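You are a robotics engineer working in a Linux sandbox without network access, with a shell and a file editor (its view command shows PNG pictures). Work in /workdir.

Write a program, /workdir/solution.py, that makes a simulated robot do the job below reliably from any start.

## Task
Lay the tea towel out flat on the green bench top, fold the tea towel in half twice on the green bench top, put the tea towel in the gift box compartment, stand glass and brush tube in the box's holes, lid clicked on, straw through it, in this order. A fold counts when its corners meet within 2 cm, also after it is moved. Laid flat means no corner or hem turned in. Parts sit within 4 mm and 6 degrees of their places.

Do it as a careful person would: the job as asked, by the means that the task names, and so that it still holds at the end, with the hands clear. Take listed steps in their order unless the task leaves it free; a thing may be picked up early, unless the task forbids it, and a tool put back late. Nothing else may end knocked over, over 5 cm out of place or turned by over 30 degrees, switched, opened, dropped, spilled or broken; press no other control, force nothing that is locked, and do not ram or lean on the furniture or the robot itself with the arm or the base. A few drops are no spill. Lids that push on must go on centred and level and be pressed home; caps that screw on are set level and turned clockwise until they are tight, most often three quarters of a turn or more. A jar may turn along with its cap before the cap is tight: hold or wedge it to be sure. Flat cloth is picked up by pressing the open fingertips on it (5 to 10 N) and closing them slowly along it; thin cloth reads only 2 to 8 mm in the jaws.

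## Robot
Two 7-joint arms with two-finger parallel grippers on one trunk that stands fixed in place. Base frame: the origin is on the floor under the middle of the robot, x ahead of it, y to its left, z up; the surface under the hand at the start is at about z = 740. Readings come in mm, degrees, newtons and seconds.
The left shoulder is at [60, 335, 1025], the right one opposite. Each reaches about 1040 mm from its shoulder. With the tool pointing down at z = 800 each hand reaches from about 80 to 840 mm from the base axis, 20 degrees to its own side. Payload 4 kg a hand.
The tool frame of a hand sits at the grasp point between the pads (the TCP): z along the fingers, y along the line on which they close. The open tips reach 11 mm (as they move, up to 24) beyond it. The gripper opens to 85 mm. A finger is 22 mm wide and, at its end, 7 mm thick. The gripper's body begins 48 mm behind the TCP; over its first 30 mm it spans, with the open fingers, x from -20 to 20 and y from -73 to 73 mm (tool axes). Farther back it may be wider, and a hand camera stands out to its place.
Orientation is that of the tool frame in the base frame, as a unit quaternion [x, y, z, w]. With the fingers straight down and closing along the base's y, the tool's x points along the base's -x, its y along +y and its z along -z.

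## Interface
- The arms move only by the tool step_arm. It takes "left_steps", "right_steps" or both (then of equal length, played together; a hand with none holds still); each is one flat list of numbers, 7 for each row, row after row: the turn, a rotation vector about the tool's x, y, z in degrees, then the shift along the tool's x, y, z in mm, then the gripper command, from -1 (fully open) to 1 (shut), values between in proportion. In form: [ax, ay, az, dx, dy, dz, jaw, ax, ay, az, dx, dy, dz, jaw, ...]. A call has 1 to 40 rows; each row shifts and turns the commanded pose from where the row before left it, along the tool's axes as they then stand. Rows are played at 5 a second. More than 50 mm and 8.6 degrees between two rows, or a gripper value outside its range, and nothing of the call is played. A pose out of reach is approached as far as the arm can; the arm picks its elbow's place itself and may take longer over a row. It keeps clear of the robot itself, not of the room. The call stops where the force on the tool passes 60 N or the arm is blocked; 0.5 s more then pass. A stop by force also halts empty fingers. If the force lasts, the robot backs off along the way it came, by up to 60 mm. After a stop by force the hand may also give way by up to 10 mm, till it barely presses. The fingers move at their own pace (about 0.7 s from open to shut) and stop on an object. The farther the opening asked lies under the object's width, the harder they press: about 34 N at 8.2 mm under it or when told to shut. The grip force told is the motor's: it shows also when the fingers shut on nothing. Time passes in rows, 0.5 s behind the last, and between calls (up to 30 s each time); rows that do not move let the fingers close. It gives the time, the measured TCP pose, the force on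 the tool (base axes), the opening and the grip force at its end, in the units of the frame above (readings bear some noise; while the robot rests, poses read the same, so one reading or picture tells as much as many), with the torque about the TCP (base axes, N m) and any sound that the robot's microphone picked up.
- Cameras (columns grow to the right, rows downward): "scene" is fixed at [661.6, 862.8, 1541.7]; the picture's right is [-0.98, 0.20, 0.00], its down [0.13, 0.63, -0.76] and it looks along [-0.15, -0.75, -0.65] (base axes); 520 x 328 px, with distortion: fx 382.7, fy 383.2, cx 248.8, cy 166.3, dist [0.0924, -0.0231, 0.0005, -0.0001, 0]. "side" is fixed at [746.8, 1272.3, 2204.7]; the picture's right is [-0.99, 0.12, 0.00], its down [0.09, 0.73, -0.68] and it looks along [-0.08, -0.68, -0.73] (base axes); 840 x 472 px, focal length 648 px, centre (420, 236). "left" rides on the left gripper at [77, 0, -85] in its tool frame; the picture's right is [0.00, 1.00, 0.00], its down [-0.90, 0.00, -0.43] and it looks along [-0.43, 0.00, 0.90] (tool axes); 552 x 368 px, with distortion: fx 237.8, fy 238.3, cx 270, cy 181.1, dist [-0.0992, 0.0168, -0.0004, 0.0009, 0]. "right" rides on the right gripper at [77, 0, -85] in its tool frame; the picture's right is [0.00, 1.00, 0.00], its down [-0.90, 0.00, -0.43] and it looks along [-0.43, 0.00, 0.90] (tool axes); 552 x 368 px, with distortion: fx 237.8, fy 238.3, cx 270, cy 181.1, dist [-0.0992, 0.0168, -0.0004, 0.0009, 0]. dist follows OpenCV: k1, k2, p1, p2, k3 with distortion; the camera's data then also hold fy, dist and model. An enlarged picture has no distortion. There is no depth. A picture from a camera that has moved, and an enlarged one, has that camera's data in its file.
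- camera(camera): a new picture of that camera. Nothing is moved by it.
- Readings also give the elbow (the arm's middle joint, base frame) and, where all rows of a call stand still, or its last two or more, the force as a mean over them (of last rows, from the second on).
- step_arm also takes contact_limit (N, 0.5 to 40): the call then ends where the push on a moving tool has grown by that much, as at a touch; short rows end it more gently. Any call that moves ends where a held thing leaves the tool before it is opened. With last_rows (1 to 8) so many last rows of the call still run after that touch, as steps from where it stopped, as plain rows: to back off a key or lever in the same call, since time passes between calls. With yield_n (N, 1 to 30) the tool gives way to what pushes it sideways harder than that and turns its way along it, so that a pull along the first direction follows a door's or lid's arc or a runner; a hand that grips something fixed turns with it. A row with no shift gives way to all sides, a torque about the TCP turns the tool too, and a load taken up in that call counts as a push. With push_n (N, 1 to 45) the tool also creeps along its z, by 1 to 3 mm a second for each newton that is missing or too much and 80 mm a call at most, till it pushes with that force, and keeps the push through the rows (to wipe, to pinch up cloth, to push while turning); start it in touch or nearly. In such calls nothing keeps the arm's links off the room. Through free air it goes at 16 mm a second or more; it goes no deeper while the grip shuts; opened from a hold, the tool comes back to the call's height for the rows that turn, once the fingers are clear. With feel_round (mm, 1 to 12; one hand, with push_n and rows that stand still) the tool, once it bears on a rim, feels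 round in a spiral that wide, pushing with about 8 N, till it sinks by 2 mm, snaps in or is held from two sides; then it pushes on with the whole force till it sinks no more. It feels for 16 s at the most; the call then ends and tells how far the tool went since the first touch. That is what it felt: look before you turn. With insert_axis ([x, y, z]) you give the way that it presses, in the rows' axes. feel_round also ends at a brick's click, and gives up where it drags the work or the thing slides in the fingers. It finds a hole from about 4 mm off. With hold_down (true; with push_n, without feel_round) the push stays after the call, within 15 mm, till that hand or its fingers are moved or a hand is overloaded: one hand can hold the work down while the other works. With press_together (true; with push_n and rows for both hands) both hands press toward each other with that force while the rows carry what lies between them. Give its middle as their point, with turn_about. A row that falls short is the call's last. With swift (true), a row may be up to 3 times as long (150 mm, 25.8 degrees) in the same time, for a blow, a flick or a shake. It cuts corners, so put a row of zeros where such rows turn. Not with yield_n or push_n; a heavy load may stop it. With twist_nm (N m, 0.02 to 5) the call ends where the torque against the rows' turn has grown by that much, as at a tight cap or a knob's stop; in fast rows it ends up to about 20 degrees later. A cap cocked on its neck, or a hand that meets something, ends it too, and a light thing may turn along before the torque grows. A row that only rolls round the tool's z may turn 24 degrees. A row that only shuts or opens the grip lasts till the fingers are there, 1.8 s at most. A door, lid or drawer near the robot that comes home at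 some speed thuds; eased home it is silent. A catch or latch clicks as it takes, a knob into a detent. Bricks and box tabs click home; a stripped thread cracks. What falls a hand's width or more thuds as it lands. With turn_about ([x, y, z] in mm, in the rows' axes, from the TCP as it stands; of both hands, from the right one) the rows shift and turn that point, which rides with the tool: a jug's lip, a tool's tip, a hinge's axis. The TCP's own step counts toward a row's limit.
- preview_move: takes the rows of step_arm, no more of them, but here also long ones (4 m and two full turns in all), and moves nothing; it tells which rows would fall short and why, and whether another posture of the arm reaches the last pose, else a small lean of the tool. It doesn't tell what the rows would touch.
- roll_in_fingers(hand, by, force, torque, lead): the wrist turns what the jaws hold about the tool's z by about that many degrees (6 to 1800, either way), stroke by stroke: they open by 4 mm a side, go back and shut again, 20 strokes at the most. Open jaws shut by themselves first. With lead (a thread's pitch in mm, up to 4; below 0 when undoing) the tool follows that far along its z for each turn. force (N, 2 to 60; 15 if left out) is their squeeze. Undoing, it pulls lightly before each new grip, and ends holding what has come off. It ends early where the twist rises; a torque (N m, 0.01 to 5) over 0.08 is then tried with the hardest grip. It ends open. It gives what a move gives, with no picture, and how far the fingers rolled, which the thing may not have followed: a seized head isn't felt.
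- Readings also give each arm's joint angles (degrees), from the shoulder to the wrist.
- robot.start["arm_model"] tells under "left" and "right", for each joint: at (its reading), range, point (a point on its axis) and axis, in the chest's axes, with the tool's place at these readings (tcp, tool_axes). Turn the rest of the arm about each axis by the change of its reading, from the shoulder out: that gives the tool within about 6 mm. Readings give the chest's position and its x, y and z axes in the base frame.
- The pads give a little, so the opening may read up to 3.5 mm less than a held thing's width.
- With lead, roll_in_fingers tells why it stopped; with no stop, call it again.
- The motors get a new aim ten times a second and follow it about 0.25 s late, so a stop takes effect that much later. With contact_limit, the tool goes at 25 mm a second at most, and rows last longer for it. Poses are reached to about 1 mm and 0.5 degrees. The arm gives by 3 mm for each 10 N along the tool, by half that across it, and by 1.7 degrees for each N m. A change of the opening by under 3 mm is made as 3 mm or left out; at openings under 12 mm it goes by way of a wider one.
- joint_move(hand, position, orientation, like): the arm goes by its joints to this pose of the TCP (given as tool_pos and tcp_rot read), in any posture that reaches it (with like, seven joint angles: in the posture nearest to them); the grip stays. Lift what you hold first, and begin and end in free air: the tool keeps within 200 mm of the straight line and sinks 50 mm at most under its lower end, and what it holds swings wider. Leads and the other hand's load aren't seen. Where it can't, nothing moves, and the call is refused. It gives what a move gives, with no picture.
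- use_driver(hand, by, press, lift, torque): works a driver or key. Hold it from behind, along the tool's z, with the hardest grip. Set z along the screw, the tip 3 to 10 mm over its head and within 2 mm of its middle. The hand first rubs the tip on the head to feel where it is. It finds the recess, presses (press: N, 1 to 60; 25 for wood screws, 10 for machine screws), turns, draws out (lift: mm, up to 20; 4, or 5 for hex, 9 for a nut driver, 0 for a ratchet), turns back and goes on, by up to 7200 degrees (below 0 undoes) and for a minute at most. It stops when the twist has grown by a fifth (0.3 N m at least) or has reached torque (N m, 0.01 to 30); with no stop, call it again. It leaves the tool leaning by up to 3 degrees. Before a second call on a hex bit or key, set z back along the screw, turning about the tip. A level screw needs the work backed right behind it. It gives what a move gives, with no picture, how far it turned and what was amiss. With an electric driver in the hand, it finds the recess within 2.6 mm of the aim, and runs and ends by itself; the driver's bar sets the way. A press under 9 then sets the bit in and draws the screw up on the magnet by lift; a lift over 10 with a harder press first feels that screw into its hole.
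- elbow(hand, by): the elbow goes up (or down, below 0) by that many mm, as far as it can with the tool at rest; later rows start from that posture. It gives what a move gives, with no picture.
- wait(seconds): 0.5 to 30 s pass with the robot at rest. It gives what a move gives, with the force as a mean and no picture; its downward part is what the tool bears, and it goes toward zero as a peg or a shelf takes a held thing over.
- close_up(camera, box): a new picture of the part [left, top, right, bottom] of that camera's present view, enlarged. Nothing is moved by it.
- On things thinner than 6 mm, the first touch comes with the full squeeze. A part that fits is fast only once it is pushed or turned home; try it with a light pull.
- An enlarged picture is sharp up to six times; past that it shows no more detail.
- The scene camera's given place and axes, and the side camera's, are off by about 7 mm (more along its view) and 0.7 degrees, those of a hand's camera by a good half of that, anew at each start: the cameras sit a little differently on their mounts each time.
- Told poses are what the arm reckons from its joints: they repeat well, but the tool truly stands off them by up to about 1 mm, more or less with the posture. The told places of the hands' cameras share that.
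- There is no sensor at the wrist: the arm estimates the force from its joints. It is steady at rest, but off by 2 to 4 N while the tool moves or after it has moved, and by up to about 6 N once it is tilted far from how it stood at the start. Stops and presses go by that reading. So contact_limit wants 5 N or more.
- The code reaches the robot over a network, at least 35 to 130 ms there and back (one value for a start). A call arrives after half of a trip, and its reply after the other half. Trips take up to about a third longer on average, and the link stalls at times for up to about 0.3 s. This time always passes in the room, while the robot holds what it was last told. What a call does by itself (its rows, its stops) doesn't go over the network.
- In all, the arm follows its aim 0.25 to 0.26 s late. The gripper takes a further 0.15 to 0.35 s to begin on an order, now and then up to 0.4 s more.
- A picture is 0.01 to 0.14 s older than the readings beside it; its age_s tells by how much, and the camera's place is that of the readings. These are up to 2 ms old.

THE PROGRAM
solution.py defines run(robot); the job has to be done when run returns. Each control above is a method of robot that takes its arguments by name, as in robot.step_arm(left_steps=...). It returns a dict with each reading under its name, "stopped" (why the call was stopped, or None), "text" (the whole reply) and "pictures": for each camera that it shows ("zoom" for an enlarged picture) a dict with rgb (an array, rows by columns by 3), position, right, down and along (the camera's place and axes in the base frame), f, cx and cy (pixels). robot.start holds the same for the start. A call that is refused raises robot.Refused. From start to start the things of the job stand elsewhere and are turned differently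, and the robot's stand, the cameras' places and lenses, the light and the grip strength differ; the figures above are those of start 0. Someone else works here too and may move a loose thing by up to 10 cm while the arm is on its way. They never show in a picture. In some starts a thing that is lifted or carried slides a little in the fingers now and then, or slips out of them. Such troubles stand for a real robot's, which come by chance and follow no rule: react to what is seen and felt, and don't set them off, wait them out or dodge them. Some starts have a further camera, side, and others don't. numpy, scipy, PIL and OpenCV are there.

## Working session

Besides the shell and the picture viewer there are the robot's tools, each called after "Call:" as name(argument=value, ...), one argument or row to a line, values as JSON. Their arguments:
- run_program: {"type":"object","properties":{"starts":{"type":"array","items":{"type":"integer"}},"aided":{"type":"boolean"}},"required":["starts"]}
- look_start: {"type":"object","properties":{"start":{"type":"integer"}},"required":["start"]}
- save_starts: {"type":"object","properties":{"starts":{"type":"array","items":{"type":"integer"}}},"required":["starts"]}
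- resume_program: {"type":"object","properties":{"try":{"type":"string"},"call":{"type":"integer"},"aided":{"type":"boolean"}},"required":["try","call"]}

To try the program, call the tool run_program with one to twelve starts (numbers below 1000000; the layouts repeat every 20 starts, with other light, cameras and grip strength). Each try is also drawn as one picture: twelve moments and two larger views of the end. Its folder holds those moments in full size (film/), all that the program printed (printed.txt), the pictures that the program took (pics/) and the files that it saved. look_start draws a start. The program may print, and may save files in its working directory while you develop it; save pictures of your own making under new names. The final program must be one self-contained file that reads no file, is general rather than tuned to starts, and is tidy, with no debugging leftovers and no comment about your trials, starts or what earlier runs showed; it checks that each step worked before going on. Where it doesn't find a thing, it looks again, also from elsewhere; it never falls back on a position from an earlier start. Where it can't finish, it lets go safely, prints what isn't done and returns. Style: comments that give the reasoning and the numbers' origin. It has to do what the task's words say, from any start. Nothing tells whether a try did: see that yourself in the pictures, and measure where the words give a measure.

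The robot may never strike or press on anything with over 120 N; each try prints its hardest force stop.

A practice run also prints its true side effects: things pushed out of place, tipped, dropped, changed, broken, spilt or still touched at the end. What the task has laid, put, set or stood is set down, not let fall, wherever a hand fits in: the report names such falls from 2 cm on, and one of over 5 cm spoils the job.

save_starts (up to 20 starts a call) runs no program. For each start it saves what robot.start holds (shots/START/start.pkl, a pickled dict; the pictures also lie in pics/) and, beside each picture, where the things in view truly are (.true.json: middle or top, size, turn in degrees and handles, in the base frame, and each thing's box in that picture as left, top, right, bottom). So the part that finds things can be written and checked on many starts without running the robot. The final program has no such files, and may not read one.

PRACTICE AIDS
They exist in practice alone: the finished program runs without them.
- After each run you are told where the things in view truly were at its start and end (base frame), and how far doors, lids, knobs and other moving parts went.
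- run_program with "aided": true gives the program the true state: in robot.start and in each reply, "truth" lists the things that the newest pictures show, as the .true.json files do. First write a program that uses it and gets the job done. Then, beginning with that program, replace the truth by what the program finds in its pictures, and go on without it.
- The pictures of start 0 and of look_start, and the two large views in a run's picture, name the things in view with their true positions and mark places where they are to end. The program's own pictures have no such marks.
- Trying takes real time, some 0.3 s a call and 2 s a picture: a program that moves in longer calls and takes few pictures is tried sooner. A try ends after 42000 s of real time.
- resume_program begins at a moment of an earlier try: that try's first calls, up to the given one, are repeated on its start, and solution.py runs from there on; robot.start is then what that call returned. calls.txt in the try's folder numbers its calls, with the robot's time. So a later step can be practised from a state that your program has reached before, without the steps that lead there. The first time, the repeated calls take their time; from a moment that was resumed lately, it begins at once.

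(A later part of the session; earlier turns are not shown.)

```bash
cd /workdir; cat f/a_head.py f/b_picture.py f/c_arms.py
```

```text
"""Pack a gift box: flatten and twice fold a tea towel, then stand glass, brush tube, lid and straw."""
import re
from collections import namedtuple

import cv2
import numpy as np
from scipy.optimize import least_squares
from scipy.spatial.transform import Rotation

BENCH = 740.0
SHOULDER = {'left': np.array([60., 335., 1025.]), 'right': np.array([60., -335., 1025.])}
HANDS = ('left', 'right')
KEEP = np.nan  # in an aim: leave this value as it is


class Failed(Exception):
    """A step did not work."""


# ---------------------------------------------------------------- plane geometry

def unit(v):
    v = np.asarray(v, float)
    return v / (np.linalg.norm(v) + 1e-9)


def length(v):
    return float(np.linalg.norm(v))


def toward(angle):
    """Unit vector(s) of a heading in degrees."""
    return np.stack([np.cos(np.radians(angle)), np.sin(np.radians(angle))], -1)


def heading(v):
    return float(np.degrees(np.arctan2(v[1], v[0])))


def left_of(v):
    return np.array([-v[1], v[0]])


def turned(v, angle):
    c, s = toward(angle)
    return np.array([c * v[0] - s * v[1], s * v[0] + c * v[1]])


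def nearest(angle, to, period=360):
    """The angle, changed by whole periods so that it comes nearest to another."""
    return to + (angle - to + period / 2) % period - period / 2


import time, pickle, traceback  #DBG
T0 = time.time(); CFG = {}; NSHOT = [0]  #DBG
def log(*a):  #DBG
    open('log.txt', 'a').write(' '.join(str(np.round(x, 1).tolist()) if isinstance(x, (np.ndarray, float)) else str(x) for x in a) + '\n')  #DBG
# ---------------------------------------------------------------- pictures

class Picture:
    """One camera picture with its geometry. mount is the camera's shift (mm) and turn (degrees)
    against its told place, in its own axes."""

    def __init__(self, data, mount=np.zeros(6), gain=np.ones(3)):
        self.data = data
        self.rgb = data['rgb'].astype(np.float32) * np.float32(gain) if 'rgb' in data else None
        told = np.array([data['right'], data['down'], data['along']], float)
        self.position = np.array(data['position'], float) + mount[:3] @ told
        self.axes = Rotation.from_rotvec(mount[3:], degrees=True).as_matrix() @ told
        self.focal = np.array([data['f'], data.get('fy', data['f'])])
        self.centre = np.array([data['cx'], data['cy']])
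        self.dist = np.array(data.get('dist', np.zeros(5)), float)

    def _bend(self, q):
        k1, k2, p1, p2, _ = self.dist
        x, y = q[..., 0], q[..., 1]
        r2 = x * x + y * y
        g = 1 + k1 * r2 + k2 * r2 * r2
        return np.stack([x * g + 2 * p1 * x * y + p2 * (r2 + 2 * x * x),
                         y * g + p1 * (r2 + 2 * y * y) + 2 * p2 * x * y], -1)

    def pixel(self, xy, z):
        """Where points at height z show; points behind or far beside the view land off the picture."""
        xy = np.asarray(xy, float)
        d = (np.concatenate([xy, np.broadcast_to(z, xy.shape[:-1])[..., None]], -1) - self.position) @ self.axes.T
        q = np.clip(d[..., :2] / np.maximum(d[..., 2:], 1e-3), -3, 3)
        return self.centre + self.focal * self._bend(q)

    def place(self, pixel, z):
        """The points at height z that show at these pixels."""
        seen = (np.asarray(pixel, float) - self.centre) / self.focal
        q = seen
        for _ in range(8):
            q = q + seen - self._bend(q)
        ray = q @ self.axes[:2] + self.axes[2]
        return self.position[:2] + ray[..., :2] * ((z - self.position[2]) / ray[..., 2:])

    def colour(self, xy, z):
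        """Colours on a 2D array of points at height z; NaN outside the picture."""
        uv = (self.pixel(xy, z) - 0.5).astype(np.float32)
        return cv2.remap(self.rgb, uv[..., 0], uv[..., 1], cv2.INTER_LINEAR, borderValue=(np.nan,) * 3)

    def circle(self, near, z, radius, search, line=0.0):
        """Finds a level circle within search mm of near: an edge, or a dark line that many mm wide.
        Gives its centre, the share of its round that was seen, its radius and the points seen."""
        step = max(0.25, (self.position[2] - z) / self.focal[0] / 2)
        smooth = max(2 * step, 0.6)

        def strength(centres, radii, angles):
            rays = toward(angles)[:, None, :]
            at = lambda more: self.colour((centres[:, None, None, :] + rays * (radii + more)[:, None])
                                          .reshape(len(centres), -1, 2), z)
            if line:
                inside = (at(-line / 3) + at(0) + at(line / 3)) / 3
                s = (np.minimum(at(-line - smooth / 2), at(line + smooth / 2)) - inside).mean(-1)
            else:
                s = np.linalg.norm(at(smooth) - at(-smooth), axis=-1)
            return np.nan_to_num(s).clip(0).reshape(len(centres), len(angles), len(radii))

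        # The votes saturate, so that a whole faint circle beats a part of a strong one.
        span = np.arange(-search, search + 0.01, smooth)
        grid = np.stack(np.meshgrid(span, span), -1).reshape(-1, 2)[:32000] + near
        votes = np.tanh(strength(grid, np.array([radius]), np.arange(0, 360, 10.)) / 25).mean((1, 2))
        centre, size = grid[np.argmax(votes)], radius
        angles = np.arange(0, 360, 5.)
        for band in (2.5 * smooth, 2 * smooth):
            radii = size + np.linspace(-band, band, 21)
            s = strength(centre[None], radii, angles)[0]
            top = s.argmax(1)
            good = (s.max(1) > 10) & (top > 0) & (top < 20)
            if good.sum() < 15:
                return centre, 0.0, size, None
            weight = (s - 0.7 * s.max(1, keepdims=True)).clip(0) * (abs(np.arange(21) - top[:, None]) < 6) + 1e-9
            points = (centre + toward(angles) * (weight @ radii / weight.sum(1))[:, None])[good]
            miss = lambda p: np.linalg.norm(points - p[:2], axis=1) - p[2]
            fit = least_squares(lambda p: np.r_[miss(p), 0.5 * (p[2] - radius)], [*centre, size],
                                loss='cauchy', f_scale=0.3 * smooth).x
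            centre, size = fit[:2], fit[2]
        on = abs(miss(fit)) < 0.8 * smooth
        return centre, on.sum() / len(angles), size, points[on]


# ---------------------------------------------------------------- arms
# An aim is [x, y, z, yaw, lean x, lean y, opening]: the TCP, the hand's turn about the vertical
# (its camera then lies toward yaw + 180), the way and angle by which the fingers point off the
# vertical, and the opening. Yaws do not wrap: the left wrist turns through about 60..330 degrees,
# the right one through -330..-60.

CAMERA = np.array([77., 0., -85.])  # in the tool frame
CAMERA_TILT = 25.5  # a hand leaned by this much toward its camera's side looks straight down
WRIST_BACK = 309.5  # from the TCP to the wrist's centre, by the arm model
WRIST_REACH = 710.0  # shoulder to wrist: 735 with the elbow straight, less a reserve


def orientation(yaw, lean_x=0., lean_y=0.):
    return (Rotation.from_rotvec([lean_y, -lean_x, 0], degrees=True)
            * Rotation.from_euler('z', yaw, degrees=True) * Rotation.from_quat([0, 1, 0, 0]))


def finger_axis(lean):
    angle = np.radians(np.linalg.norm(lean, axis=-1, keepdims=True))
    return np.concatenate([np.radians(lean) * np.sinc(angle / np.pi), -np.cos(angle)], -1)


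def tip_length(opening):
    """How far the fingertips reach beyond the TCP: 24 shut and 11 open, as they swing on 57 mm links."""
    return 24 - 57.15 + np.sqrt(57.15 ** 2 - (opening / 2 - 5.5) ** 2)


def lean_to_reach(hand, point, lean=(0., 0.), way=None, reach=WRIST_REACH):
    """The lean, increased along way (away from the shoulder if None) until the point is in reach."""
    way = unit(np.asarray(point[:2]) - SHOULDER[hand][:2] if way is None else way)
    leans = np.asarray(lean) + np.arange(0, 60, 0.5)[:, None] * way
    needs = np.linalg.norm(point - WRIST_BACK * finger_axis(leans) - SHOULDER[hand], axis=1)
    return leans[int(np.argmin(np.maximum(needs, reach)))]


def view_aim(xy, z, yaw, tilt=CAMERA_TILT, opening=85.):
    """The aim that puts the hand's camera at xy, z."""
    lean = -tilt * toward(yaw)
    return np.array([*(np.array([*xy, z]) - orientation(yaw, *lean).apply(CAMERA)), yaw, *lean, opening])


class Arms:
    """Plays paths of aims as rows of step_arm."""

    def __init__(self, robot):
        self.robot, self.state, self.heard = robot, robot.start, ''
        self.aim = {}
        for hand in HANDS:
            # The last joint's angle, counted from the forearm's heading, tells on which turn the yaw is.
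            roll = (180 - self.state[hand + '_joint angles'][6]) * (1 if hand == 'left' else -1)
            yaw = heading(self.position(hand) - self.state[hand + '_elbow']) + roll
            self.aim[hand] = np.array([0, 0, 0, yaw, 0, 0, self.opening(hand)], float)
            self._aim_as_measured(hand)

    def position(self, hand):
        return np.array(self.state[hand + '_tool_pos'], float)

    def rotation(self, hand):
        return Rotation.from_quat(self.state[hand + '_tcp_rot'])

    def opening(self, hand):
        return self.state[hand + '_gripper_width']

    def force(self, hand):
        return np.array(self.state[hand + '_wrist_force'], float)

    def tip(self, hand):
        return self.position(hand) + self.rotation(hand).apply([0, 0, tip_length(self.aim[hand][6])])

    def shifted(self, hand, dx=0., dy=0., dz=0., opening=KEEP):
        return np.array([*(self.aim[hand][:3] + [dx, dy, dz]), *self.aim[hand][3:6], opening])

    def _aim_as_measured(self, hand):
        down = self.rotation(hand).apply([0, 0, 1])
        lean = unit(down[:2]) * np.degrees(np.arccos(min(1, -down[2])))
        yaw = 180 - (orientation(180, *lean).inv() * self.rotation(hand)).as_rotvec(degrees=True)[2]
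        self.aim[hand] = np.array([*self.position(hand), nearest(yaw, self.aim[hand][3]), *lean, self.aim[hand][6]])

    def _rows(self, paths, speed):
        """Cuts the paths into rows of at most speed mm and 8 degrees; the hands reach their aims together."""
        rows = {hand: [self.aim[hand]] for hand in paths}
        for k in range(max(map(len, paths.values()))):
            steps = {hand: np.nan_to_num(path[min(k, len(path) - 1)] - rows[hand][-1]) for hand, path in paths.items()}
            pace = speed[k] if np.ndim(speed) else speed
            count = int(np.ceil(max(max(1, length(s[:3]) / pace, length(s[3:6]) / 8) for s in steps.values()) - 1e-6))
            for hand, step in steps.items():
                start = rows[hand][-1]
                rows[hand] += [start + step * (i + 1) / count for i in range(count)]
        return {hand: aims[1:] for hand, aims in rows.items()}

    def _play(self, rows, **options):
        for hand, aims in rows.items():
            steps = []
            for aim in aims:
                into_tool = orientation(*self.aim[hand][3:6]).inv()
                steps += [*(into_tool * orientation(*aim[3:6])).as_rotvec(degrees=True),
                          *into_tool.apply(aim[:3] - self.aim[hand][:3]), np.clip(1 - aim[6] / 42.5, -1, 1)]
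                self.aim[hand] = aim.copy()
            options[hand + '_steps'] = [float(s) for s in steps]
        self.state = self.robot.step_arm(**options)
        self.heard += str(self.state.get('heard', ''))
        if self.state['stopped'] and 'as much as was asked' not in self.state['stopped']: log('  STOP', self.state['stopped'][:150])  #DBG
        extra = [l for l in self.state['text'].split('\n') if l and not l.startswith(('left_', 'right_', 'time_s', 'chest', 'truth', 'left joints', 'right joints', 'stopped in', 'stops so far'))]  #DBG
        if extra: log('  TEXT', ' | '.join(extra)[:300])  #DBG
        return self.state['stopped']

    def move(self, speed=45, rest=0, keep=False, may_stop=False, left=None, right=None, **options):
        """Moves through the aims of one hand or both and rests for so many rows. With keep, the next move
        goes on from the commanded pose, which keeps up a press; else from the measured one, which
        takes up the arm's error. Gives the reason of a stop; without may_stop, a stop is a failure."""
        paths = {hand: np.atleast_2d(np.array(path, float))
                 for hand, path in zip(HANDS, (left, right)) if path is not None}
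        rows = {hand: aims + aims[-1:] * rest for hand, aims in self._rows(paths, speed).items()}
        stop = None
        while not stop and any(rows.values()):
            part = {hand: aims[:40] for hand, aims in rows.items()}
            stop, done = self._play(part, **options), 40
            if stop:
                row = re.search(r'row (\d+)', stop)
                done = int(row.group(1)) if row else 1
                for hand, aims in part.items():
                    self.aim[hand][[3, 6]] = aims[min(max(done, 1), len(aims)) - 1][[3, 6]]
                    self._aim_as_measured(hand)
            elif not options and any(length(self.position(h) - self.aim[h][:3]) > 14 for h in part):
                stop = 'the arm does not reach its aim'
                log('  SHORT', [(h, self.position(h), self.aim[h].round(), self.state[h + '_joint angles']) for h in part])  #DBG
            rows = {hand: aims[done:] for hand, aims in rows.items()}
            if stop and 'left the tool' in stop:
                # Also told when cloth merely shifts in the jaws: go on, the callers check their grips.
                stop = None
                if any(rows.values()):
                    rows = self._rows({hand: np.array(aims) for hand, aims in rows.items()}, 49)
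        if stop or not (keep or 'contact_limit' in options):
            for hand in paths:
                self._aim_as_measured(hand)
        if stop and not may_stop:
            raise Failed(stop)
        return stop
```

```bash
cd /workdir; cat f/f_towel.py f/g_cloth.py
```

```text
# ---------------------------------------------------------------- seeing the towel
# The towel is white with red stripes, a double one along each long hem and a single one along each
# short hem. Its size is as measured when it lies flat.

LONG, SHORT = 435., 290.
CLOTH_TOP = BENCH + 3


def is_cloth(rgb):
    return (ratios(rgb)[0] > 0.87) & (rgb[..., 0] > 85)


def is_red(rgb):
    r, b, _ = ratios(rgb)
    return (r > 1.4) & (b > 0.8)


def bench_edge(picture):
    """The x of the bench's near edge to the left of the robot, where dark floor turns into green; or None."""
    grid = square(np.array([270., 660.]), 130, 0.5)[::-1]
    colours = picture.colour(grid, BENCH)
    green = is_green(colours) & (colours[..., 1] > 0.75 * BENCH_COLOUR[1])
    floor = ~green & (colours[..., 0] < 90)
    steps = cv2.blur(green.astype(np.float32), (1, 21), anchor=(0, 0)) * cv2.blur(floor.astype(np.float32), (1, 21), anchor=(0, 20))
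    found = grid[steps.argmax(0), 0, 0][steps.max(0) > 0.7]
    return float(np.median(found)) if len(found) > 60 else None


class Towel:
    """The towel as one picture shows it: the bright patch with the most red in it, laid on a grid."""
    STEP = 1.5

    def __init__(self, picture, centre, nearest_x, box=None, z=CLOTH_TOP):
        self.grid = square(np.asarray(centre, float), 390, self.STEP)
        colours = picture.colour(self.grid, z)
        bright = (is_cloth(colours) & (self.grid[..., 0] > nearest_x)).astype(np.uint8)
        if box:  # as white as the towel: blot out its foot and its rim
            both = np.vstack([box.corners, picture.place(picture.pixel(box.corners, BOX_RIM), z)])
            hull = cv2.convexHull(np.int32(self._index(both)[:, ::-1]))
            cv2.polylines(cv2.fillConvexPoly(bright, hull, 0), [hull], True, 0, 12)
        bright = cv2.morphologyEx(bright, cv2.MORPH_CLOSE, np.ones((3, 3)))
        count, labels = cv2.connectedComponents(bright)
        reds = np.bincount(labels[is_red(colours)], minlength=count + 1)[1:]
        self.seen = reds.max() * self.STEP ** 2 > 300
        if not self.seen:
            return
        border = max(cv2.findContours((labels == 1 + reds.argmax()).astype(np.uint8), cv2.RETR_EXTERNAL,
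                                      cv2.CHAIN_APPROX_NONE)[0], key=len)
        self.cloth = cv2.fillPoly(np.zeros_like(bright), [border], 1) > 0
        self.white = self.cloth & (colours[..., 1] > 0.72 * np.nanmedian(colours[self.cloth][:, 1])) & (ratios(colours)[0] < 1.15)
        self.outline = self.grid[border[:, 0, 1], border[:, 0, 0]]
        self.whole = not np.isnan(colours[cv2.dilate(self.cloth.astype(np.uint8), np.ones((7, 7))) > 0]).any()
        self.area = self.cloth.sum() * self.STEP ** 2
        self.centre, self.axis, self.long, self.wide = rectangle(self.outline)

    def _index(self, points):
        return np.round((self.grid[0, 0] - points) / self.STEP).astype(int)

    def _cloth_round(self, point, radius):
        points = self.grid[self.cloth]
        return points[np.linalg.norm(points - point, axis=1) < radius]

    def farthest(self, way):
        return self.outline[np.argmax(self.outline @ way)]

    def tongue(self, allowed):
        """The sharpest of the allowed points of the outline, which is mostly a corner, and the way it points."""
        disc = np.linalg.norm(square(0, 60, self.STEP), axis=-1) < 60
        share = cv2.filter2D(self.cloth.astype(np.float32), -1, disc / disc.sum(), borderType=cv2.BORDER_CONSTANT)
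        tip = self.outline[np.argmin(share[tuple(self._index(self.outline).T)] + ~allowed(self.outline))]
        return tip, self.pointing(tip)

    def pointing(self, tip):
        return unit(tip - self._cloth_round(tip, 60).mean(0))

    def corners(self, along):
        """For a rectangular outline whose length lies about along: the corners at its rear end, right and
        left, then those at its front end, left and right."""
        axis = self.axis * np.sign(self.axis @ along)
        return np.array([self.farthest(a * axis + b * left_of(axis)) for a, b in ((-1, -1), (-1, 1), (1, 1), (1, -1))])

    def corner_patch(self, corner):
        """The area of the white patch that the stripes cut off at a corner. It shrinks if the corner is
        turned in, and it is lost if the stripes do not cross there."""
        _, labels, stats, middles = cv2.connectedComponentsWithStats(self.white.astype(np.uint8), connectivity=4)
        areas = stats[:, cv2.CC_STAT_AREA] * self.STEP ** 2
        near = np.linalg.norm(middles[:, ::-1] - self._index(corner), axis=1) * self.STEP < 22
        return float(max(areas[near & (areas < 900)], default=0))


# ---------------------------------------------------------------- handling cloth

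def tip_aim(hand, xy, height, yaw, opening=0., lean=(0., 0.), way=None, reach=WRIST_REACH):
    """The aim that puts the fingertips' lowest edge at xy, height over the bench. The hand leans further
    along way if the reach asks for it."""
    lean = lean_to_reach(hand, np.array([*xy, BENCH + 24 + height]), lean, way, reach)
    tip = np.array([*xy, BENCH + height + 9 * np.sin(np.radians(length(lean)))])
    return np.array([*(tip - tip_length(opening) * finger_axis(lean)), yaw, *lean, opening])


def level_way(hand, xy, yaw):
    """The way in which a hand can lean for reach while both its fingertips stay level."""
    return toward(yaw) * np.sign(toward(yaw) @ (xy - SHOULDER[hand][:2]))


def with_jaw(aim, opening):
    """The gripper lags a row behind the arm, so it is often told the next row's opening."""
    return np.r_[aim[:6], opening]


def between(keys, parts):
    keys = np.array(keys, float)
    return [a + (b - a) * (i + 1) / parts for a, b in zip(keys, keys[1:]) for i in range(parts)]


def hover(arms, aims):
    """Brings hands to these aims from above; if they come from afar, then over the height of the straw."""
    def raised(hand, aim, z):
        point = np.r_[aim[:2], max(aim[2], z)]
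        return np.r_[point, aim[3], lean_to_reach(hand, point, aim[4:6], reach=725), aim[6]]

    paths = {}
    for hand, aim in aims.items():
        now = arms.aim[hand]
        clear = 950 if length(aim[:2] - now[:2]) > 200 and min(aim[1], now[1]) < 280 else 810
        paths[hand] = [raised(hand, now, clear), raised(hand, aim, clear), aim]
    arms.move(keep=True, **paths)


def holds(arms, hand):
    """Two layers read 2 to 3 mm in the jaws and four about 5; empty jaws read under 0.7."""
    return 0.9 < arms.opening(hand) < 25


# The middle between the fingertips goes from start to end while they shut from the opening.
Pinch = namedtuple('Pinch', 'start end yaw opening')
PRESS = 2.4  # mm under the bench's top, which gives 5 to 10 N


def tip_pinch(tip, way, usual_yaw, more):
    """Takes a corner that points along way from both its sides."""
    at = tip - (21 + 5 * more) * way
    return Pinch(at, at, nearest(heading(way), usual_yaw, 180), 58 + 8 * more)


def hem_pinch(corner, along, inward, usual_yaw, more):
    """Takes a hem beside its corner. The outer finger starts on the bench and pushes the hem up against
    the inner one, which stays where it is."""
    opening = 52 + 8 * more
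    start = corner + 24 * along + (opening / 2 - 6) * inward
    return Pinch(start, start + (opening / 2 - 4) * inward, nearest(heading(along), usual_yaw, 180), opening)


def pinch_aim(hand, spot, opening, height):
    travel, tilt = spot.end - spot.start, np.zeros(2)
    if length(travel):  # the outer finger has to be the lower one; the tilt also adds some reach
        tilt = lean_to_reach(hand, np.array([*spot.end, BENCH + 24]), 2 * unit(travel), travel, 724)
        outward = unit(travel) @ unit(spot.end - SHOULDER[hand][:2]) > 0.7
        tilt = unit(tilt) * min(length(tilt), 7 if outward else 2)
    at = spot.start + travel * min(1, (spot.opening - opening) / (spot.opening - 4))
    height += 0.6 * np.radians(length(tilt)) * max(0, opening / 2 - 9)
    return tip_aim(hand, at, height, spot.yaw, opening, tilt, level_way(hand, spot.start, spot.yaw), 724)


def pinch(arms, spots):
    """Presses the open fingertips on the cloth, shuts them along it and lifts a little. Gives the hands that missed."""
    at = lambda height: {hand: pinch_aim(hand, spot, spot.opening, height) for hand, spot in spots.items()}
    hover(arms, at(55))
    arms.move(speed=30, keep=True, **at(9))
    arms.move(speed=6, keep=True, **at(-PRESS))
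    f0 = {h: arms.force(h)[2] for h in spots}  #DBG
    count, paths = int(np.ceil((max(spot.opening for spot in spots.values()) - 14) / 11.5)), {}
    for hand, spot in spots.items():
        openings = [*np.linspace(spot.opening, 14, count + 1), 0, 0]
        path = [with_jaw(pinch_aim(hand, spot, a, -PRESS), b) for a, b in zip(openings, openings[1:])]
        # Rows that stand still would wait for the fingers, so each one shifts a little.
        if length(spot.end - spot.start):
            path[0][:2] += 2 * unit(spot.end - spot.start)
        else:
            for i in range(count + 1):
                path[i][:2] += (2 if i == 0 else (-1) ** i) * toward(spot.yaw)
        paths[hand] = path + [pinch_aim(hand, spot, 0, height) for height in (2 - PRESS, 3, 13, 25)]
    arms.move(**paths)
    for h in spots: log('  PINCH', h, 'OK' if holds(arms, h) else 'MISS', spots[h].start, 'yaw', round(spots[h].yaw), 'W', spots[h].opening, 'lean', arms.aim[h][4:6], 'F', f0[h], 'w', arms.opening(h))  #DBG
    return [hand for hand in spots if not holds(arms, hand)]


def take(arms, spots_for):
    """Pinches at spots_for(0); a hand that misses tries again, with a wider and deeper pinch."""
    todo = list(spots_for(0))
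    for more in range(2):
        todo = pinch(arms, {hand: spots_for(more)[hand] for hand in todo})
        if not todo:
            return
    raise Failed('the towel could not be pinched')


def set_down(arms, hand):
    """Lowers the cloth that a hand holds to the bench, opens and rises."""
    xy, aim = arms.tip(hand)[:2], arms.aim[hand]
    slant = abs(arms.rotation(hand).apply([0, 1, 0])[2]) * 17
    at = lambda height, opening: tip_aim(hand, xy, height, aim[3], opening, aim[4:6])
    arms.move(**{hand: [at(15, 0), at(10, 0), with_jaw(at(10, 0), 34), at(11 + slant, 34), at(21 + slant, 34), at(85, 34)]})


class Line:
    """Both hands as they hold one line of the towel. A pose is x and y of the line's middle, the fingertips'
    height, the heading from the right hand to the left one, their distance, and the angle by which
    the fingers point away from the robot."""

    def __init__(self, arms):
        right, left = arms.tip('right'), arms.tip('left')
        middle, across = (right + left) / 2, (left - right)[:2]
        self.arms, self.span = arms, length(across)
        self.pose = np.array([*middle[:2], middle[2] - BENCH, heading(across), self.span, 0])
        self.yaw = {hand: arms.aim[hand][3] - heading(across) for hand in HANDS}

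    def _aim(self, hand, pose, opening=0.):
        xy = pose[:2] + (1 if hand == 'left' else -1) * pose[4] / 2 * toward(pose[3])
        lean = -pose[5] * left_of(toward(pose[3]))
        if hand == 'right':  # close to the trunk its wrist has to keep off the left shoulder
            lean = lean + unit(xy - SHOULDER[hand][:2]) * np.clip((300 - xy[0]) / 4, 0, 25) * np.clip(pose[2] / 120, 0, 1)
        return tip_aim(hand, xy, pose[2], pose[3] + self.yaw[hand], opening, lean, reach=705)

    def go(self, poses, speed, rest=0):
        paths = {hand: [] for hand in HANDS}
        for pose in poses:
            step = np.nan_to_num(pose - self.pose)
            way = length(step[:3]) + abs(np.radians(step[3])) * self.pose[4] / 2 + abs(step[4]) / 2
            count = int(np.ceil(max(1, way / speed, abs(step[3]) / 7, abs(step[5]) / 7)))
            for hand in HANDS:
                paths[hand] += [self._aim(hand, self.pose + step * (i + 1) / count) for i in range(count)]
            self.pose = self.pose + step
        self.arms.move(speed=49, rest=rest, **paths)
        if not all(holds(self.arms, hand) for hand in HANDS):
            raise Failed('the towel slipped out of the fingers')

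    def let_go(self, rows):
        """Each row gives the shift along x, the rise, the opening that the fingers have by then and the one they are told."""
        self.arms.move(**{hand: [with_jaw(self._aim(hand, self.pose + [ahead, 0, rise, 0, 0, 0], opening), told)
                                 for ahead, rise, opening, told in rows] for hand in HANDS})


def slide(arms, paths, height):
    """Presses the open fingertips on the cloth and slides it along the bench. A path is a start and an end,
    each x, y and yaw. All layers under the fingertips move as one."""
    at = lambda hand, p, z: tip_aim(hand, p[:2], z, p[2], 85, way=level_way(hand, np.array(p[:2]), p[2]), reach=705)
    hover(arms, {hand: at(hand, path[0], 60) for hand, path in paths.items()})
    arms.move(speed=30, keep=True, **{hand: at(hand, path[0], 16) for hand, path in paths.items()})
    arms.move(speed=6, keep=True, **{hand: at(hand, path[0], height) for hand, path in paths.items()})
    f0 = [arms.force(h)[2] for h in paths]  #DBG
    steps = [np.subtract(end, start) for start, end in paths.values()]
    count = int(np.ceil(max(max(1, length(step[:2]) / 14, abs(step[2]) / 5) for step in steps)))
    arms.move(keep=True, rest=1, **{hand: [at(hand, p, height) for p in between(path, count)] for hand, path in paths.items()})
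    log('  slide', [np.round(p).tolist() for p in paths.values()], 'F', f0, [arms.force(h).tolist() for h in paths])  #DBG
    arms.move(speed=[8, 40], **{hand: [at(hand, path[1], 14), at(hand, path[1], 70)] for hand, path in paths.items()})


def pad_aim(point, yaw, lean, opening):
    """For a leaned hand with one finger under the other: the aim that puts the lower pad's tip at a point."""
    across = orientation(yaw, *lean).apply([0, 1, 0])
    tcp = point - tip_length(opening) * finger_axis(lean) + opening / 2 * across * np.sign(across[2])
    return np.array([*tcp, yaw, *lean, opening])


def clamp(arms, at, way):
    """Takes cloth that stands out over the bench's edge by its faces, which unlike a pinch leaves its layers
    as they lie. The lower finger comes up in front of the edge to at and the upper one shuts down on it."""
    aim = lambda back, rise, opening=70., tilt=57: pad_aim(np.array([*(at - back * way), BENCH + rise]),
                                                           270 + heading(way), tilt * way, opening)
    hover(arms, {'left': aim(54, 70, tilt=30)})
    arms.move(left=[aim(59, -10), aim(54, -42)], keep=True)
    arms.move(left=aim(0, -42), speed=14, keep=True)
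    arms.move(left=[aim(0, -2, opening) for opening in np.linspace(70, 0, 7)] + [aim(0, rise, 0) for rise in (0, 2, 4)],
              speed=11, keep=True)
    log('  CLAMP', arms.opening('left'), arms.force('left'), [int(q) for q in arms.state['left_joint angles']])  #DBG
    if not holds(arms, 'left'):
        raise Failed("the towel could not be taken at the bench's edge")


def lead(arms, aims, speed, rest=0, **other):
    """Moves the cloth that the left hand holds."""
    arms.move(left=aims, speed=speed, rest=rest, keep=True, **other)
    if not holds(arms, 'left'):
        raise Failed('the towel slipped out of the fingers')


def unclamp(arms):
    """Opens a little and draws the lower finger out from under the cloth."""
    aim, tip = arms.aim['left'].copy(), arms.tip('left')
    at = lambda back, rise, opening=24: pad_aim(tip + [*(-back * unit(aim[4:6])), rise], aim[3], aim[4:6], opening)
    arms.move(left=[with_jaw(at(0, 2, 0), 24), at(1, 2), at(3, 2), at(10, 3), at(26, 12)], speed=10, keep=True)
    xy, height = arms.tip('left')[:2], arms.tip('left')[2] - BENCH
    arms.move(left=[tip_aim('left', xy, height + up, aim[3], 24, share * aim[4:6]) for up, share in ((40, 0.8), (130, 0))], speed=35)
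```

```bash
cd /workdir; cat f/g_steps.py f/t_cloth.py f/build.sh
```

```text
# ---------------------------------------------------------------- the towel's steps
# The towel is worked on the free part of the bench, to the left of box and tray.

X, Y = np.array([1., 0.]), np.array([0., 1.])
STRIP_WIDTH = 141  # half the towel, less what the crease's roundness takes up
CLAMP_Y = 640  # here the robot's stand leaves room under the bench's edge


class TowelWork:

    def __init__(self, arms, eyes, box, tray):
        self.arms, self.eyes, self.box = arms, eyes, box
        self.y0 = max(190, np.vstack([box.corners, tray.corners])[:, 1].max() + 55)  # room for a hand beside them
        for place in ((300, 660), (260, 620), (350, 700)):
            arms.move(left=view_aim(place, 1080, 180, 12))
            CFG['tag'] = 'edge'  #DBG
            self.edge = bench_edge(eyes.ahead())
            if self.edge:
                break
        else:
            raise Failed("the bench's edge was not found")
        log('edge', self.edge, 'y0', self.y0)  #DBG
        self.aside = np.array([self.edge + 150, self.y0 - 170, 1000, -135, 0, 0, 85])  # for the right hand

    def look(self, centre, height, yaw=180, hand='left', z=CLOTH_TOP, overhang=0, tag='', **other):
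        """The towel as seen from height over centre. Leaned by 12 degrees, the clear part of the view spans 0.46
        times the height ahead and back and 0.8 times it to each side. For reach, the hand looks on from further back."""
        for tilt in range(12, 40, 3):
            aim = view_aim(centre + height * np.tan(np.radians(tilt - 12)) * toward(yaw), BENCH + height, yaw, tilt)
            if length(aim[:3] - WRIST_BACK * finger_axis(aim[4:6]) - SHOULDER[hand]) < WRIST_REACH - 15:
                break
        hover(self.arms, {hand: aim, **other})
        CFG['tag'] = tag  #DBG
        towel = Towel(self.eyes.ahead(hand), centre, self.edge - overhang, self.box, z)
        t = self.eyes.fresh.get('tea towel'); c = towel.true = t and np.array(t['own_corners'])  #DBG
        log(f'LOOK {NSHOT[0]}', tag, 't', self.arms.state['time_s'], 'real', round(time.time() - T0), towel.seen and ['whole' * towel.whole, round(float(towel.area) / LONG / SHORT, 2), towel.centre.round().tolist(), round(heading(towel.axis)), round(towel.long), round(towel.wide)])  #DBG
        if t: log('     true', c.astype(int).tolist(), 'open', str(t['lies_open']), 'top', t['top_z'], 'sides', [int(length(c[i] - c[(i + 1) % 4])) for i in range(4)], 'diag', int(length(c[0] - c[2])), int(length(c[1] - c[3])))  #DBG
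        return towel

    def find(self, near, height=430, **options):
        """The whole towel, seen from about above its middle; looks from higher up and elsewhere if need be."""
        elsewhere = [(near, 540), ((self.edge + 200, 550), 540), ((self.edge + 450, 550), 500), ((self.edge + 300, 100), 540)]
        for place, high in [(near, height)] + elsewhere:
            towel = self.look(place, high, right=self.aside, **options)
            if towel.seen and not towel.whole:
                towel = self.look(towel.centre, high, **options)
            if towel.seen and towel.whole:
                return towel
        raise Failed('the towel was not found')

    # ------------------------------------------------------------ laying it flat

    def in_reach(self, points):
        """Where the left hand can pinch with its fingers about upright."""
        distance = np.linalg.norm(points - SHOULDER['left'][:2], axis=1)
        return (distance > 260) & (distance < 800) & (points[:, 0] > self.edge + 15)

    def draw_out(self, tip, way):
        """Lifts the towel by one point till it hangs free, and drags it down on the bench, away from the right
        hand. Its tail is then the point farthest from the held one: a corner. Gives the tail."""
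        arms = self.arms
        start, end = np.array([self.edge + 130, self.y0 + 10]), np.array([self.edge + 490, min(self.y0 + 560, 800)])
        along = unit(end - start)
        take(arms, lambda more: {'left': tip_pinch(tip, way, 200, more)})
        high = tip_aim('left', start + 12 * along, 548, 180 + heading(along), lean=30 * unit(start - SHOULDER['left'][:2]))
        lead(arms, [arms.shifted('left', dz=100), high], 45, rest=3)
        if CFG.get('shake'): lead(arms, [high + [*(s * 45 * left_of(along)), 0, 0, 0, 0, 0] for s in (1, 0, -1, 0, 1, 0, -1, 0)], 46, rest=3)  #DBG
        lead(arms, tip_aim('left', end, 28, 180 + heading(along)), 38)
        towel = self.look(end - 450 * along, 330, heading(along) - 180, 'right', tag='tail')
        if not towel.seen:
            raise Failed("the towel's tail was not found")
        return towel.farthest(-along)

    def open_up(self, towel):
        """From any state to one in which the towel lies open with its length along y."""
        arms = self.arms
        tip, way = towel.tongue(self.in_reach)
        for attempt in range(4):
            tail = self.draw_out(tip, way)
            way = unit(tail - arms.tip('left')[:2])
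            log('LONG', round(length(tail - arms.tip('left')[:2])), tail)  #DBG
            # The diagonal is 523 long and is held 21 from its end; the longer the lay, the less it is rolled up.
            if length(tail - arms.tip('left')[:2]) > 472 - 12 * attempt:
                break
            set_down(arms, 'left')
            towel = self.find((tail + arms.tip('left')[:2]) / 2, 480, yaw=180 + heading(-way) - 90, tag='long')
            tip = towel.farthest(way)
        else:
            raise Failed('no two opposite corners were found')
        take(arms, lambda more: {'right': tip_pinch(tail, way, -125, more)})

        # Hung from its diagonal and laid toward the robot, the towel shows its other corners as two peaks.
        line = Line(arms)
        span = min(472, line.span + 12)
        y = min(self.y0 + 20 + span / 2, 790 - span / 2)
        line.go([[KEEP, KEEP, 110, KEEP, KEEP, 0], [self.edge + 430, y, 270, 90, span, 0]], 40, rest=2)
        line.go([[self.edge + 95, y, 16, 90, span, 0]], 32)
        set_down(arms, 'left')
        held = arms.tip('right')[:2]
        towel = self.look((self.edge + 210, y + 30), 430, tag='diag')
        if not towel.seen:
            raise Failed('the towel was not found')
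        # The peak that shares a long hem with the held corner is the point farthest along that hem's heading.
        distances = np.linalg.norm(towel.outline - held, axis=1)
        ring = towel.outline[(distances > 350) & (distances < 440)]
        if not len(ring):
            raise Failed('no third corner was found')
        corner = ring[np.argmax(ring @ toward(25))]
        along = unit(held - corner)
        log('THIRD', corner, round(length(held - corner)), towel.true is not None and (towel.true[:, :2] - corner)[np.argmin(np.linalg.norm(towel.true[:, :2] - corner, axis=1))])  #DBG
        take(arms, lambda more: {'left': hem_pinch(corner, along, -left_of(along), 240, more)})
        self.lay(Line(arms), 1, LONG - 57)

    def lay(self, line, way, span):
        """Lets the towel hang from a long hem and drags it down on the bench, away from the robot (way 1) or toward it."""
        edge, y = self.edge, self.y0 + LONG / 2
        style = CFG['styles'].pop(0); log('style', style)  #DBG
        height = {'press': 16, 'wide14': 14, 'wide28': 28, 'tilt': 14, 'loose': 16, 'high': 30}[style]; tilt = 30 * way * (style == 'tilt')  #DBG
        if way > 0:  # over the bench's edge, which turns the lower hem back
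            line.go([[KEEP, KEEP, 130, KEEP, KEEP, 0], [edge + 70, y, 317, 90, span, 0], [edge - 35, y, 307, 90, span, 0],
                     [edge - 35, y, 217, 90, span, 0]], 38, rest=3)
            line.go([[edge + 60, y, 202, 90, span, 0], [edge + 315, y, height, 90, span, tilt]], 26)
        else:
            line.go([[KEEP, KEEP, 130, KEEP, KEEP, 0], [edge + 470, y, 325, 90, span, 0]], 40, rest=4)
            line.go([[edge + 450, y, 280, 90, span, 0], [edge + 95, y, height, 90, span, tilt]], 26)
        rows = {'press': [(0, -7, 0, 0), (0, -13, 0, 0), (0, -17, 0, 0), (2, -17, 0, 18), (8, -17, 18, 36), (15, -17, 36, 54), (22, -17, 54, 54), (22.2, -16, 54, 54), (22, -6, 54, 54), (22, 24, 54, 54), (22, 69, 54, 54)],  #DBG
                'wide14': [(2, 0, 0, 24), (12, 0, 24, 48), (24, 0, 48, 72), (36, 0, 72, 72), (38, 0, 72, 72), (40, 0, 72, 72), (40, 20, 72, 72), (40, 65, 72, 72)],  #DBG
                'wide28': [(2, 0, 0, 24), (12, 0, 24, 48), (24, 0, 48, 72), (36, 0, 72, 72), (38, 0, 72, 72), (40, 0, 72, 72), (40, 20, 72, 72), (40, 65, 72, 72)],  #DBG
                'high': [(2, 0, 0, 30), (14, 0, 30, 44), (30, -2, 44, 44), (46, -6, 44, 44), (62, -10, 44, 44), (78, -12, 44, 44), (85, 10, 44, 44), (85, 55, 44, 44)],  #DBG
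                'tilt': [(2, 0, 0, 30), (12, 7, 30, 30), (26, 5, 30, 30), (42, 3, 30, 30), (58, 3, 30, 30), (74, 3, 30, 30), (80, 25, 30, 30), (80, 65, 30, 30)],  #DBG
                'loose': [(2, 0, 0, 14), (8, 0, 14, 14), (20, 0, 14, 14), (32, 0, 14, 14), (44, 0, 14, 14), (56, 0, 14, 14), (68, 0, 14, 14), (72, 20, 14, 14), (72, 65, 14, 14)]}[style]  #DBG
        line.let_go([(way * ahead, *rest) for ahead, *rest in rows])

    def lay_again(self, right, left, way):
        """Takes the long hem between two corners; way is 1 for the far hem and -1 for the near one."""
        along = unit(left - right)
        take(self.arms, lambda more: {'right': hem_pinch(right, along, way * left_of(along), -90, more),
                                      'left': hem_pinch(left, -along, way * left_of(along), 270, more)})
        line = Line(self.arms)
        self.lay(line, way, line.span - 1)

    def lay_flat(self):
        """Gives the flat towel's corners: right far, right near, left near, left far."""
        near, dragged = (self.edge + 210, 450), False
        for _ in range(12):
            towel = self.find(near, tag='state')
            near = (self.edge + 200, self.y0 + LONG / 2)
            corners = towel.corners(Y)
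            patches = np.array([towel.corner_patch(corner) for corner in corners])
            sides = np.linalg.norm(corners - np.roll(corners, -1, axis=0), axis=1)  # right, near, left, far
            skew = length(corners[0] - corners[2]) - length(corners[1] - corners[3])
            log('STATE', round(towel.area / LONG / SHORT, 2), 'patches', patches.astype(int).tolist(), 'sides', sides.astype(int).tolist(), 'skew', round(skew))  #DBG
            flat = towel.area > 0.97 * LONG * SHORT and patches.min() > 340 and min(sides[[0, 2]]) > SHORT - 12
            if flat and abs(skew) < 16 and not CFG['styles'][CFG['spare']:]:
                return corners
            near_hem, far_hem = min(patches[1:3]) * (sides[1] > LONG - 20), min(patches[[0, 3]]) * (sides[3] > LONG - 20)
            if towel.area < 0.7 * LONG * SHORT or abs(towel.axis[1]) < 0.85 or max(sides[[1, 3]]) < LONG - 30:
                self.open_up(towel)
            elif not flat and not dragged and far_hem > 340 and towel.area > 0.93 * LONG * SHORT:
                # Dragged by the far hem, the bench unrolls what is turned under at the near one.
                spots = {'right': corners[0] + [-35, 70], 'left': corners[3] + [-35, -70]}
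                slide(self.arms, {hand: [[*spots[hand], yaw], [*(spots[hand] + 60 * X), yaw]]
                                  for hand, yaw in (('right', -180), ('left', 180))}, -0.5)
                dragged = True
                continue
            elif near_hem >= far_hem:
                self.lay_again(corners[1], corners[2], -1)
            else:
                self.lay_again(corners[0], corners[3], 1)
            dragged = False
        raise Failed('the towel does not lie flat')

    # ------------------------------------------------------------ folding

    def fold_once(self, corners):
        """Lifts the towel by its middle line, so that its halves hang together, and drags them down on the bench."""
        right, left = corners[:2].mean(0), corners[2:].mean(0)
        along = unit(left - right)
        across = heading(corners[0] - corners[1] + corners[3] - corners[2])
        spots = {'right': (right + 22 * along, across - 90), 'left': (left - 22 * along, across + 270)}
        take(self.arms, lambda more: {hand: Pinch(at, at, yaw, 46) for hand, (at, yaw) in spots.items()})
        line = Line(self.arms)
        hangs, x, y = SHORT / 2 - 23, self.edge + 200, self.y0 + LONG / 2
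        at = lambda back, height, tilt=0: [x + back, y, height, 90, line.span - 2, tilt]
        line.go([[KEEP, KEEP, hangs + 35, KEEP, line.span - 2, 0], at(hangs + 70, hangs + 30)], 36, rest=3)
        line.go([at(hangs + 10, hangs - 25), at(hangs * 0.5, hangs * 0.45, 17), at(20, 24, 35), at(0, 12, 35)], 22)
        line.let_go([(0, 0, 0, 26)] + [(-0.57 * up, 0.82 * up, 26, 26) for up in (2, 6, 20, 45, 85)])
        strip = self.find((x + 50, y), 380, tag='fold1')
        k = strip.corners(Y); log('FOLD1', [round(length(k[i] - k[i - 1])) for i in range(4)], strip.true is not None and sorted(np.round(a - b).tolist() for i, a in enumerate(strip.true) for b in strip.true[:i] if length(a - b) < 150))  #DBG
        return strip

    def near_end(self, centre):
        """The strip, its near end's corners (right, left) and the way from them into it."""
        strip = self.look(centre, 400, 250, overhang=50, tag='strip', right=self.aside)
        if not strip.seen:
            raise Failed('the towel was not found')
        _, axis, long, wide = rectangle(strip.outline[strip.outline[:, 0] < strip.outline[:, 0].min() + 200])
        along = turned(axis, nearest(heading(axis), 0, 90) - heading(axis))
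        return strip, strip.corners(X), along

    def fold_again(self, strip):
        """A pinch would shift the layers. So the strip is slid round till one end stands out over the bench's
        edge, taken there and laid over on the other end."""
        arms, edge = self.arms, self.edge
        yaw = nearest(heading(strip.axis), 90, 180) + 90
        slide(arms, {'left': [[*strip.centre, yaw], [edge + 290, CLAMP_Y - 20, 270]]}, 0.5)
        for end in (edge + 20, edge - 24):
            strip, corners, along = self.near_end((edge + 230, CLAMP_Y))
            slide(arms, {'left': [[*(corners[:2].mean(0) + 55 * along), 180 + heading(along)], [end + 55, CLAMP_Y, 180]]}, 0.5)
        strip, corners, along = self.near_end((edge + 200, CLAMP_Y))
        inside = corners[1] - CFG['off'] * left_of(along)
        at = inside + along * (edge - 6 - inside[0]) / along[0]
        depth = (at - inside) @ along
        log('  plan', corners.round().tolist(), 'along', heading(along), 'depth', depth)  #DBG
        clamp(arms, at, along)
        held = lambda xy, height, tilt: tip_aim('left', xy, height, 270 + heading(along), lean=tilt * along)
        arc = lambda keys: [held(at + ahead * along, height, tilt) for ahead, height, tilt in between(keys, 3)]
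        # First back, which draws the other end within reach of a hand that points toward the robot.
        lead(arms, arc([(0, 8, 57), (-54, 60, 55), (-114, 100, 50), (-64, 170, 20), (-12, 170, 0)]), 30, rest=1)
        CFG['tag'] = 'far'  #DBG
        rest = Towel(self.eyes.close(at + 230 * along, CLOTH_TOP, 150), at + 230 * along, edge + 110)
        if not rest.seen:
            raise Failed("the strip's other end was not found")
        axis = rectangle(rest.outline[rest.outline[:, 0] > rest.outline[:, 0].max() - 110])[1]
        far = toward(nearest(heading(axis), 0, 90))
        corner = rest.farthest(far + left_of(far))
        goal = corner - depth * far - CFG['off'] * left_of(far)
        log('  far', corner, heading(far), 'goal', goal, np.array(self.eyes.fresh.get('tea towel', {}).get('own_corners', 0)).astype(int).tolist())  #DBG
        lead(arms, arc([(-12, 170, 0), (26, 170, -15), (106, 110, -45), (156, 50, -50)]), 30)
        along = far
        lead(arms, held(goal, 10, -50), 14)
        CFG['tag'] = 'f2over'; self.eyes.close(arms.tip('left')[:2], 750, 130); log('     over', np.array(self.eyes.fresh.get('tea towel', {}).get('own_corners', 0)).astype(int).tolist())  #DBG
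        unclamp(arms)
        stack = self.find(corner - 105 * far - 70 * left_of(far), 350, tag='fold2')
        self.report('FOLD2', stack)  #DBG
        return stack

    def report(self, tag, t):  #DBG
        c = t.true; k = t.corners(X)  #DBG
        log(tag, [round(length(k[i] - k[i - 1])) for i in range(4)], c is not None and ['max', round(max(length(a - b) for a in c for b in c)), (c - [*c[:, :2].mean(0), 740]).round().astype(int).tolist()])  #DBG

    # ------------------------------------------------------------ into the box

    def put_in_box(self, stack):
        """The stack is slid round till its four corners stand out over the bench's edge, taken by them,
        which keeps them together, and dragged down into the compartment."""
        arms, edge = self.arms, self.edge
        slant = heading([LONG / 2, STRIP_WIDTH])  # of the diagonal against the long side
        along = stack.axis * np.sign(stack.axis[0])
        turn = 180 - slant - heading(along)
        slide(arms, {'left': [[*stack.centre, 190 - turn / 2], [edge + 165, CLAMP_Y, 190 + turn / 2]]}, 4)
        for attempt in range(4):
            stack = self.look((edge + (100 if attempt else 165), CLAMP_Y), 370, overhang=60, tag='stack')
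            if not stack.seen:
                raise Failed('the towel was not found')
            self.report('STACK', stack)  #DBG
            along = stack.axis * np.sign(stack.axis[0])
            corner = stack.corners(along)[0]
            if attempt and abs(corner[0] - edge + 32) < 7:
                break
            offset = 85 * along + 70 * left_of(along)
            goal = [edge - 34, CLAMP_Y] + turned(offset, -slant - heading(along))
            slide(arms, {'left': [[*(corner + offset), 180 + heading(along)], [*goal, 180 - slant]]}, 4)
        at = np.array([edge - 6, corner[1]])
        grip = turned(at - stack.centre, -heading(along))  # from the stack's middle, along and across it

        self.box = box = survey(arms, self.eyes)[0]
        # The stack can go in two ways round and either side up: the best has the fingers pointing outward.
        outward = heading(box.compartment - SHOULDER['left'][:2])
        lengthwise, side = min(((sign * left_of(box.axis), side) for sign in (1, -1) for side in (1, -1)),
                               key=lambda c: abs(nearest(heading(c[0]) + c[1] * slant, outward) - outward))
        way = turned(lengthwise, side * slant)
        yaw = nearest(heading(way), outward) + (270 if side > 0 else 90)
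        end = box.compartment + 22 * lengthwise + turned(grip * [1, side], heading(lengthwise))
        hangs = np.hypot(LONG / 2, STRIP_WIDTH) - 26
        log('  carry', 'grip', grip, 'way', heading(way), 'side', side, 'yaw', yaw, 'end', end)  #DBG
        clamp(arms, at, X)
        rise = [(0, 8, 57), (-4, 120, 35), (66, hangs + 90, 10)]
        lead(arms, [tip_aim('left', at + ahead * X, height, 270, lean=tilt * X) for ahead, height, tilt in between(rise, 3)], 40)
        over = lambda ahead, height, tilt: tip_aim('left', end + ahead * way, height, yaw, lean=tilt * way)
        lead(arms, [over(0, hangs + 110, 10), over(hangs + 45, hangs + 85, 10), over(hangs + 45, hangs + 10, 10)], 40, rest=3)
        keys = [(hangs + 45, hangs + 10, 10), (hangs - 20, hangs + 5, 10), (hangs * 0.55, hangs * 0.55, 22), (25, 38, 33), (0, 18, 33)]
        lead(arms, [over(*key) for key in between(keys, 3)], 22)
        log('  laid', [int(q) for q in arms.state['left_joint angles']], arms.force('left'))  #DBG
        unclamp(arms)
        self.box = None  #DBG
        self.report('BOX', self.look(box.compartment, 330, tag='box', z=752))  #DBG


def run(robot):
    try:
        arms = Arms(robot); eyes = Eyes(arms)
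        box, tray = survey(arms, eyes)
        k = int(abs(box.compartment[0] * 7 + tray.centre[1] * 3)); S = ['press', 'wide14', 'wide28', 'tilt', 'loose', 'high']
        CFG.update(styles=[S[(k + i) % 6] for i in range(9)], spare=5, shake=k // 6 % 2, off=[50, 62][k // 12 % 2]); log(CFG)
        eyes.calibrate('left', tray.centre)
        arms.move(left=[420, 450, 1080, 180, 0, 0, 85]); eyes.calibrate('right', tray.centre); arms.move(right=PARKED)
        work = TowelWork(arms, eyes, box, tray)
        work.put_in_box(work.fold_again(work.fold_once(work.lay_flat())))
        log('DONE', arms.state['time_s'], 'real', round(time.time() - T0))
    except Exception: log('LOST', traceback.format_exc())
#!/bin/bash
# usage: build.sh tail [python lines]
cd /workdir/f; (cat [a-s]_*.py $1.py; echo "$2") > ../solution.py; python3 -m py_compile ../solution.py
```

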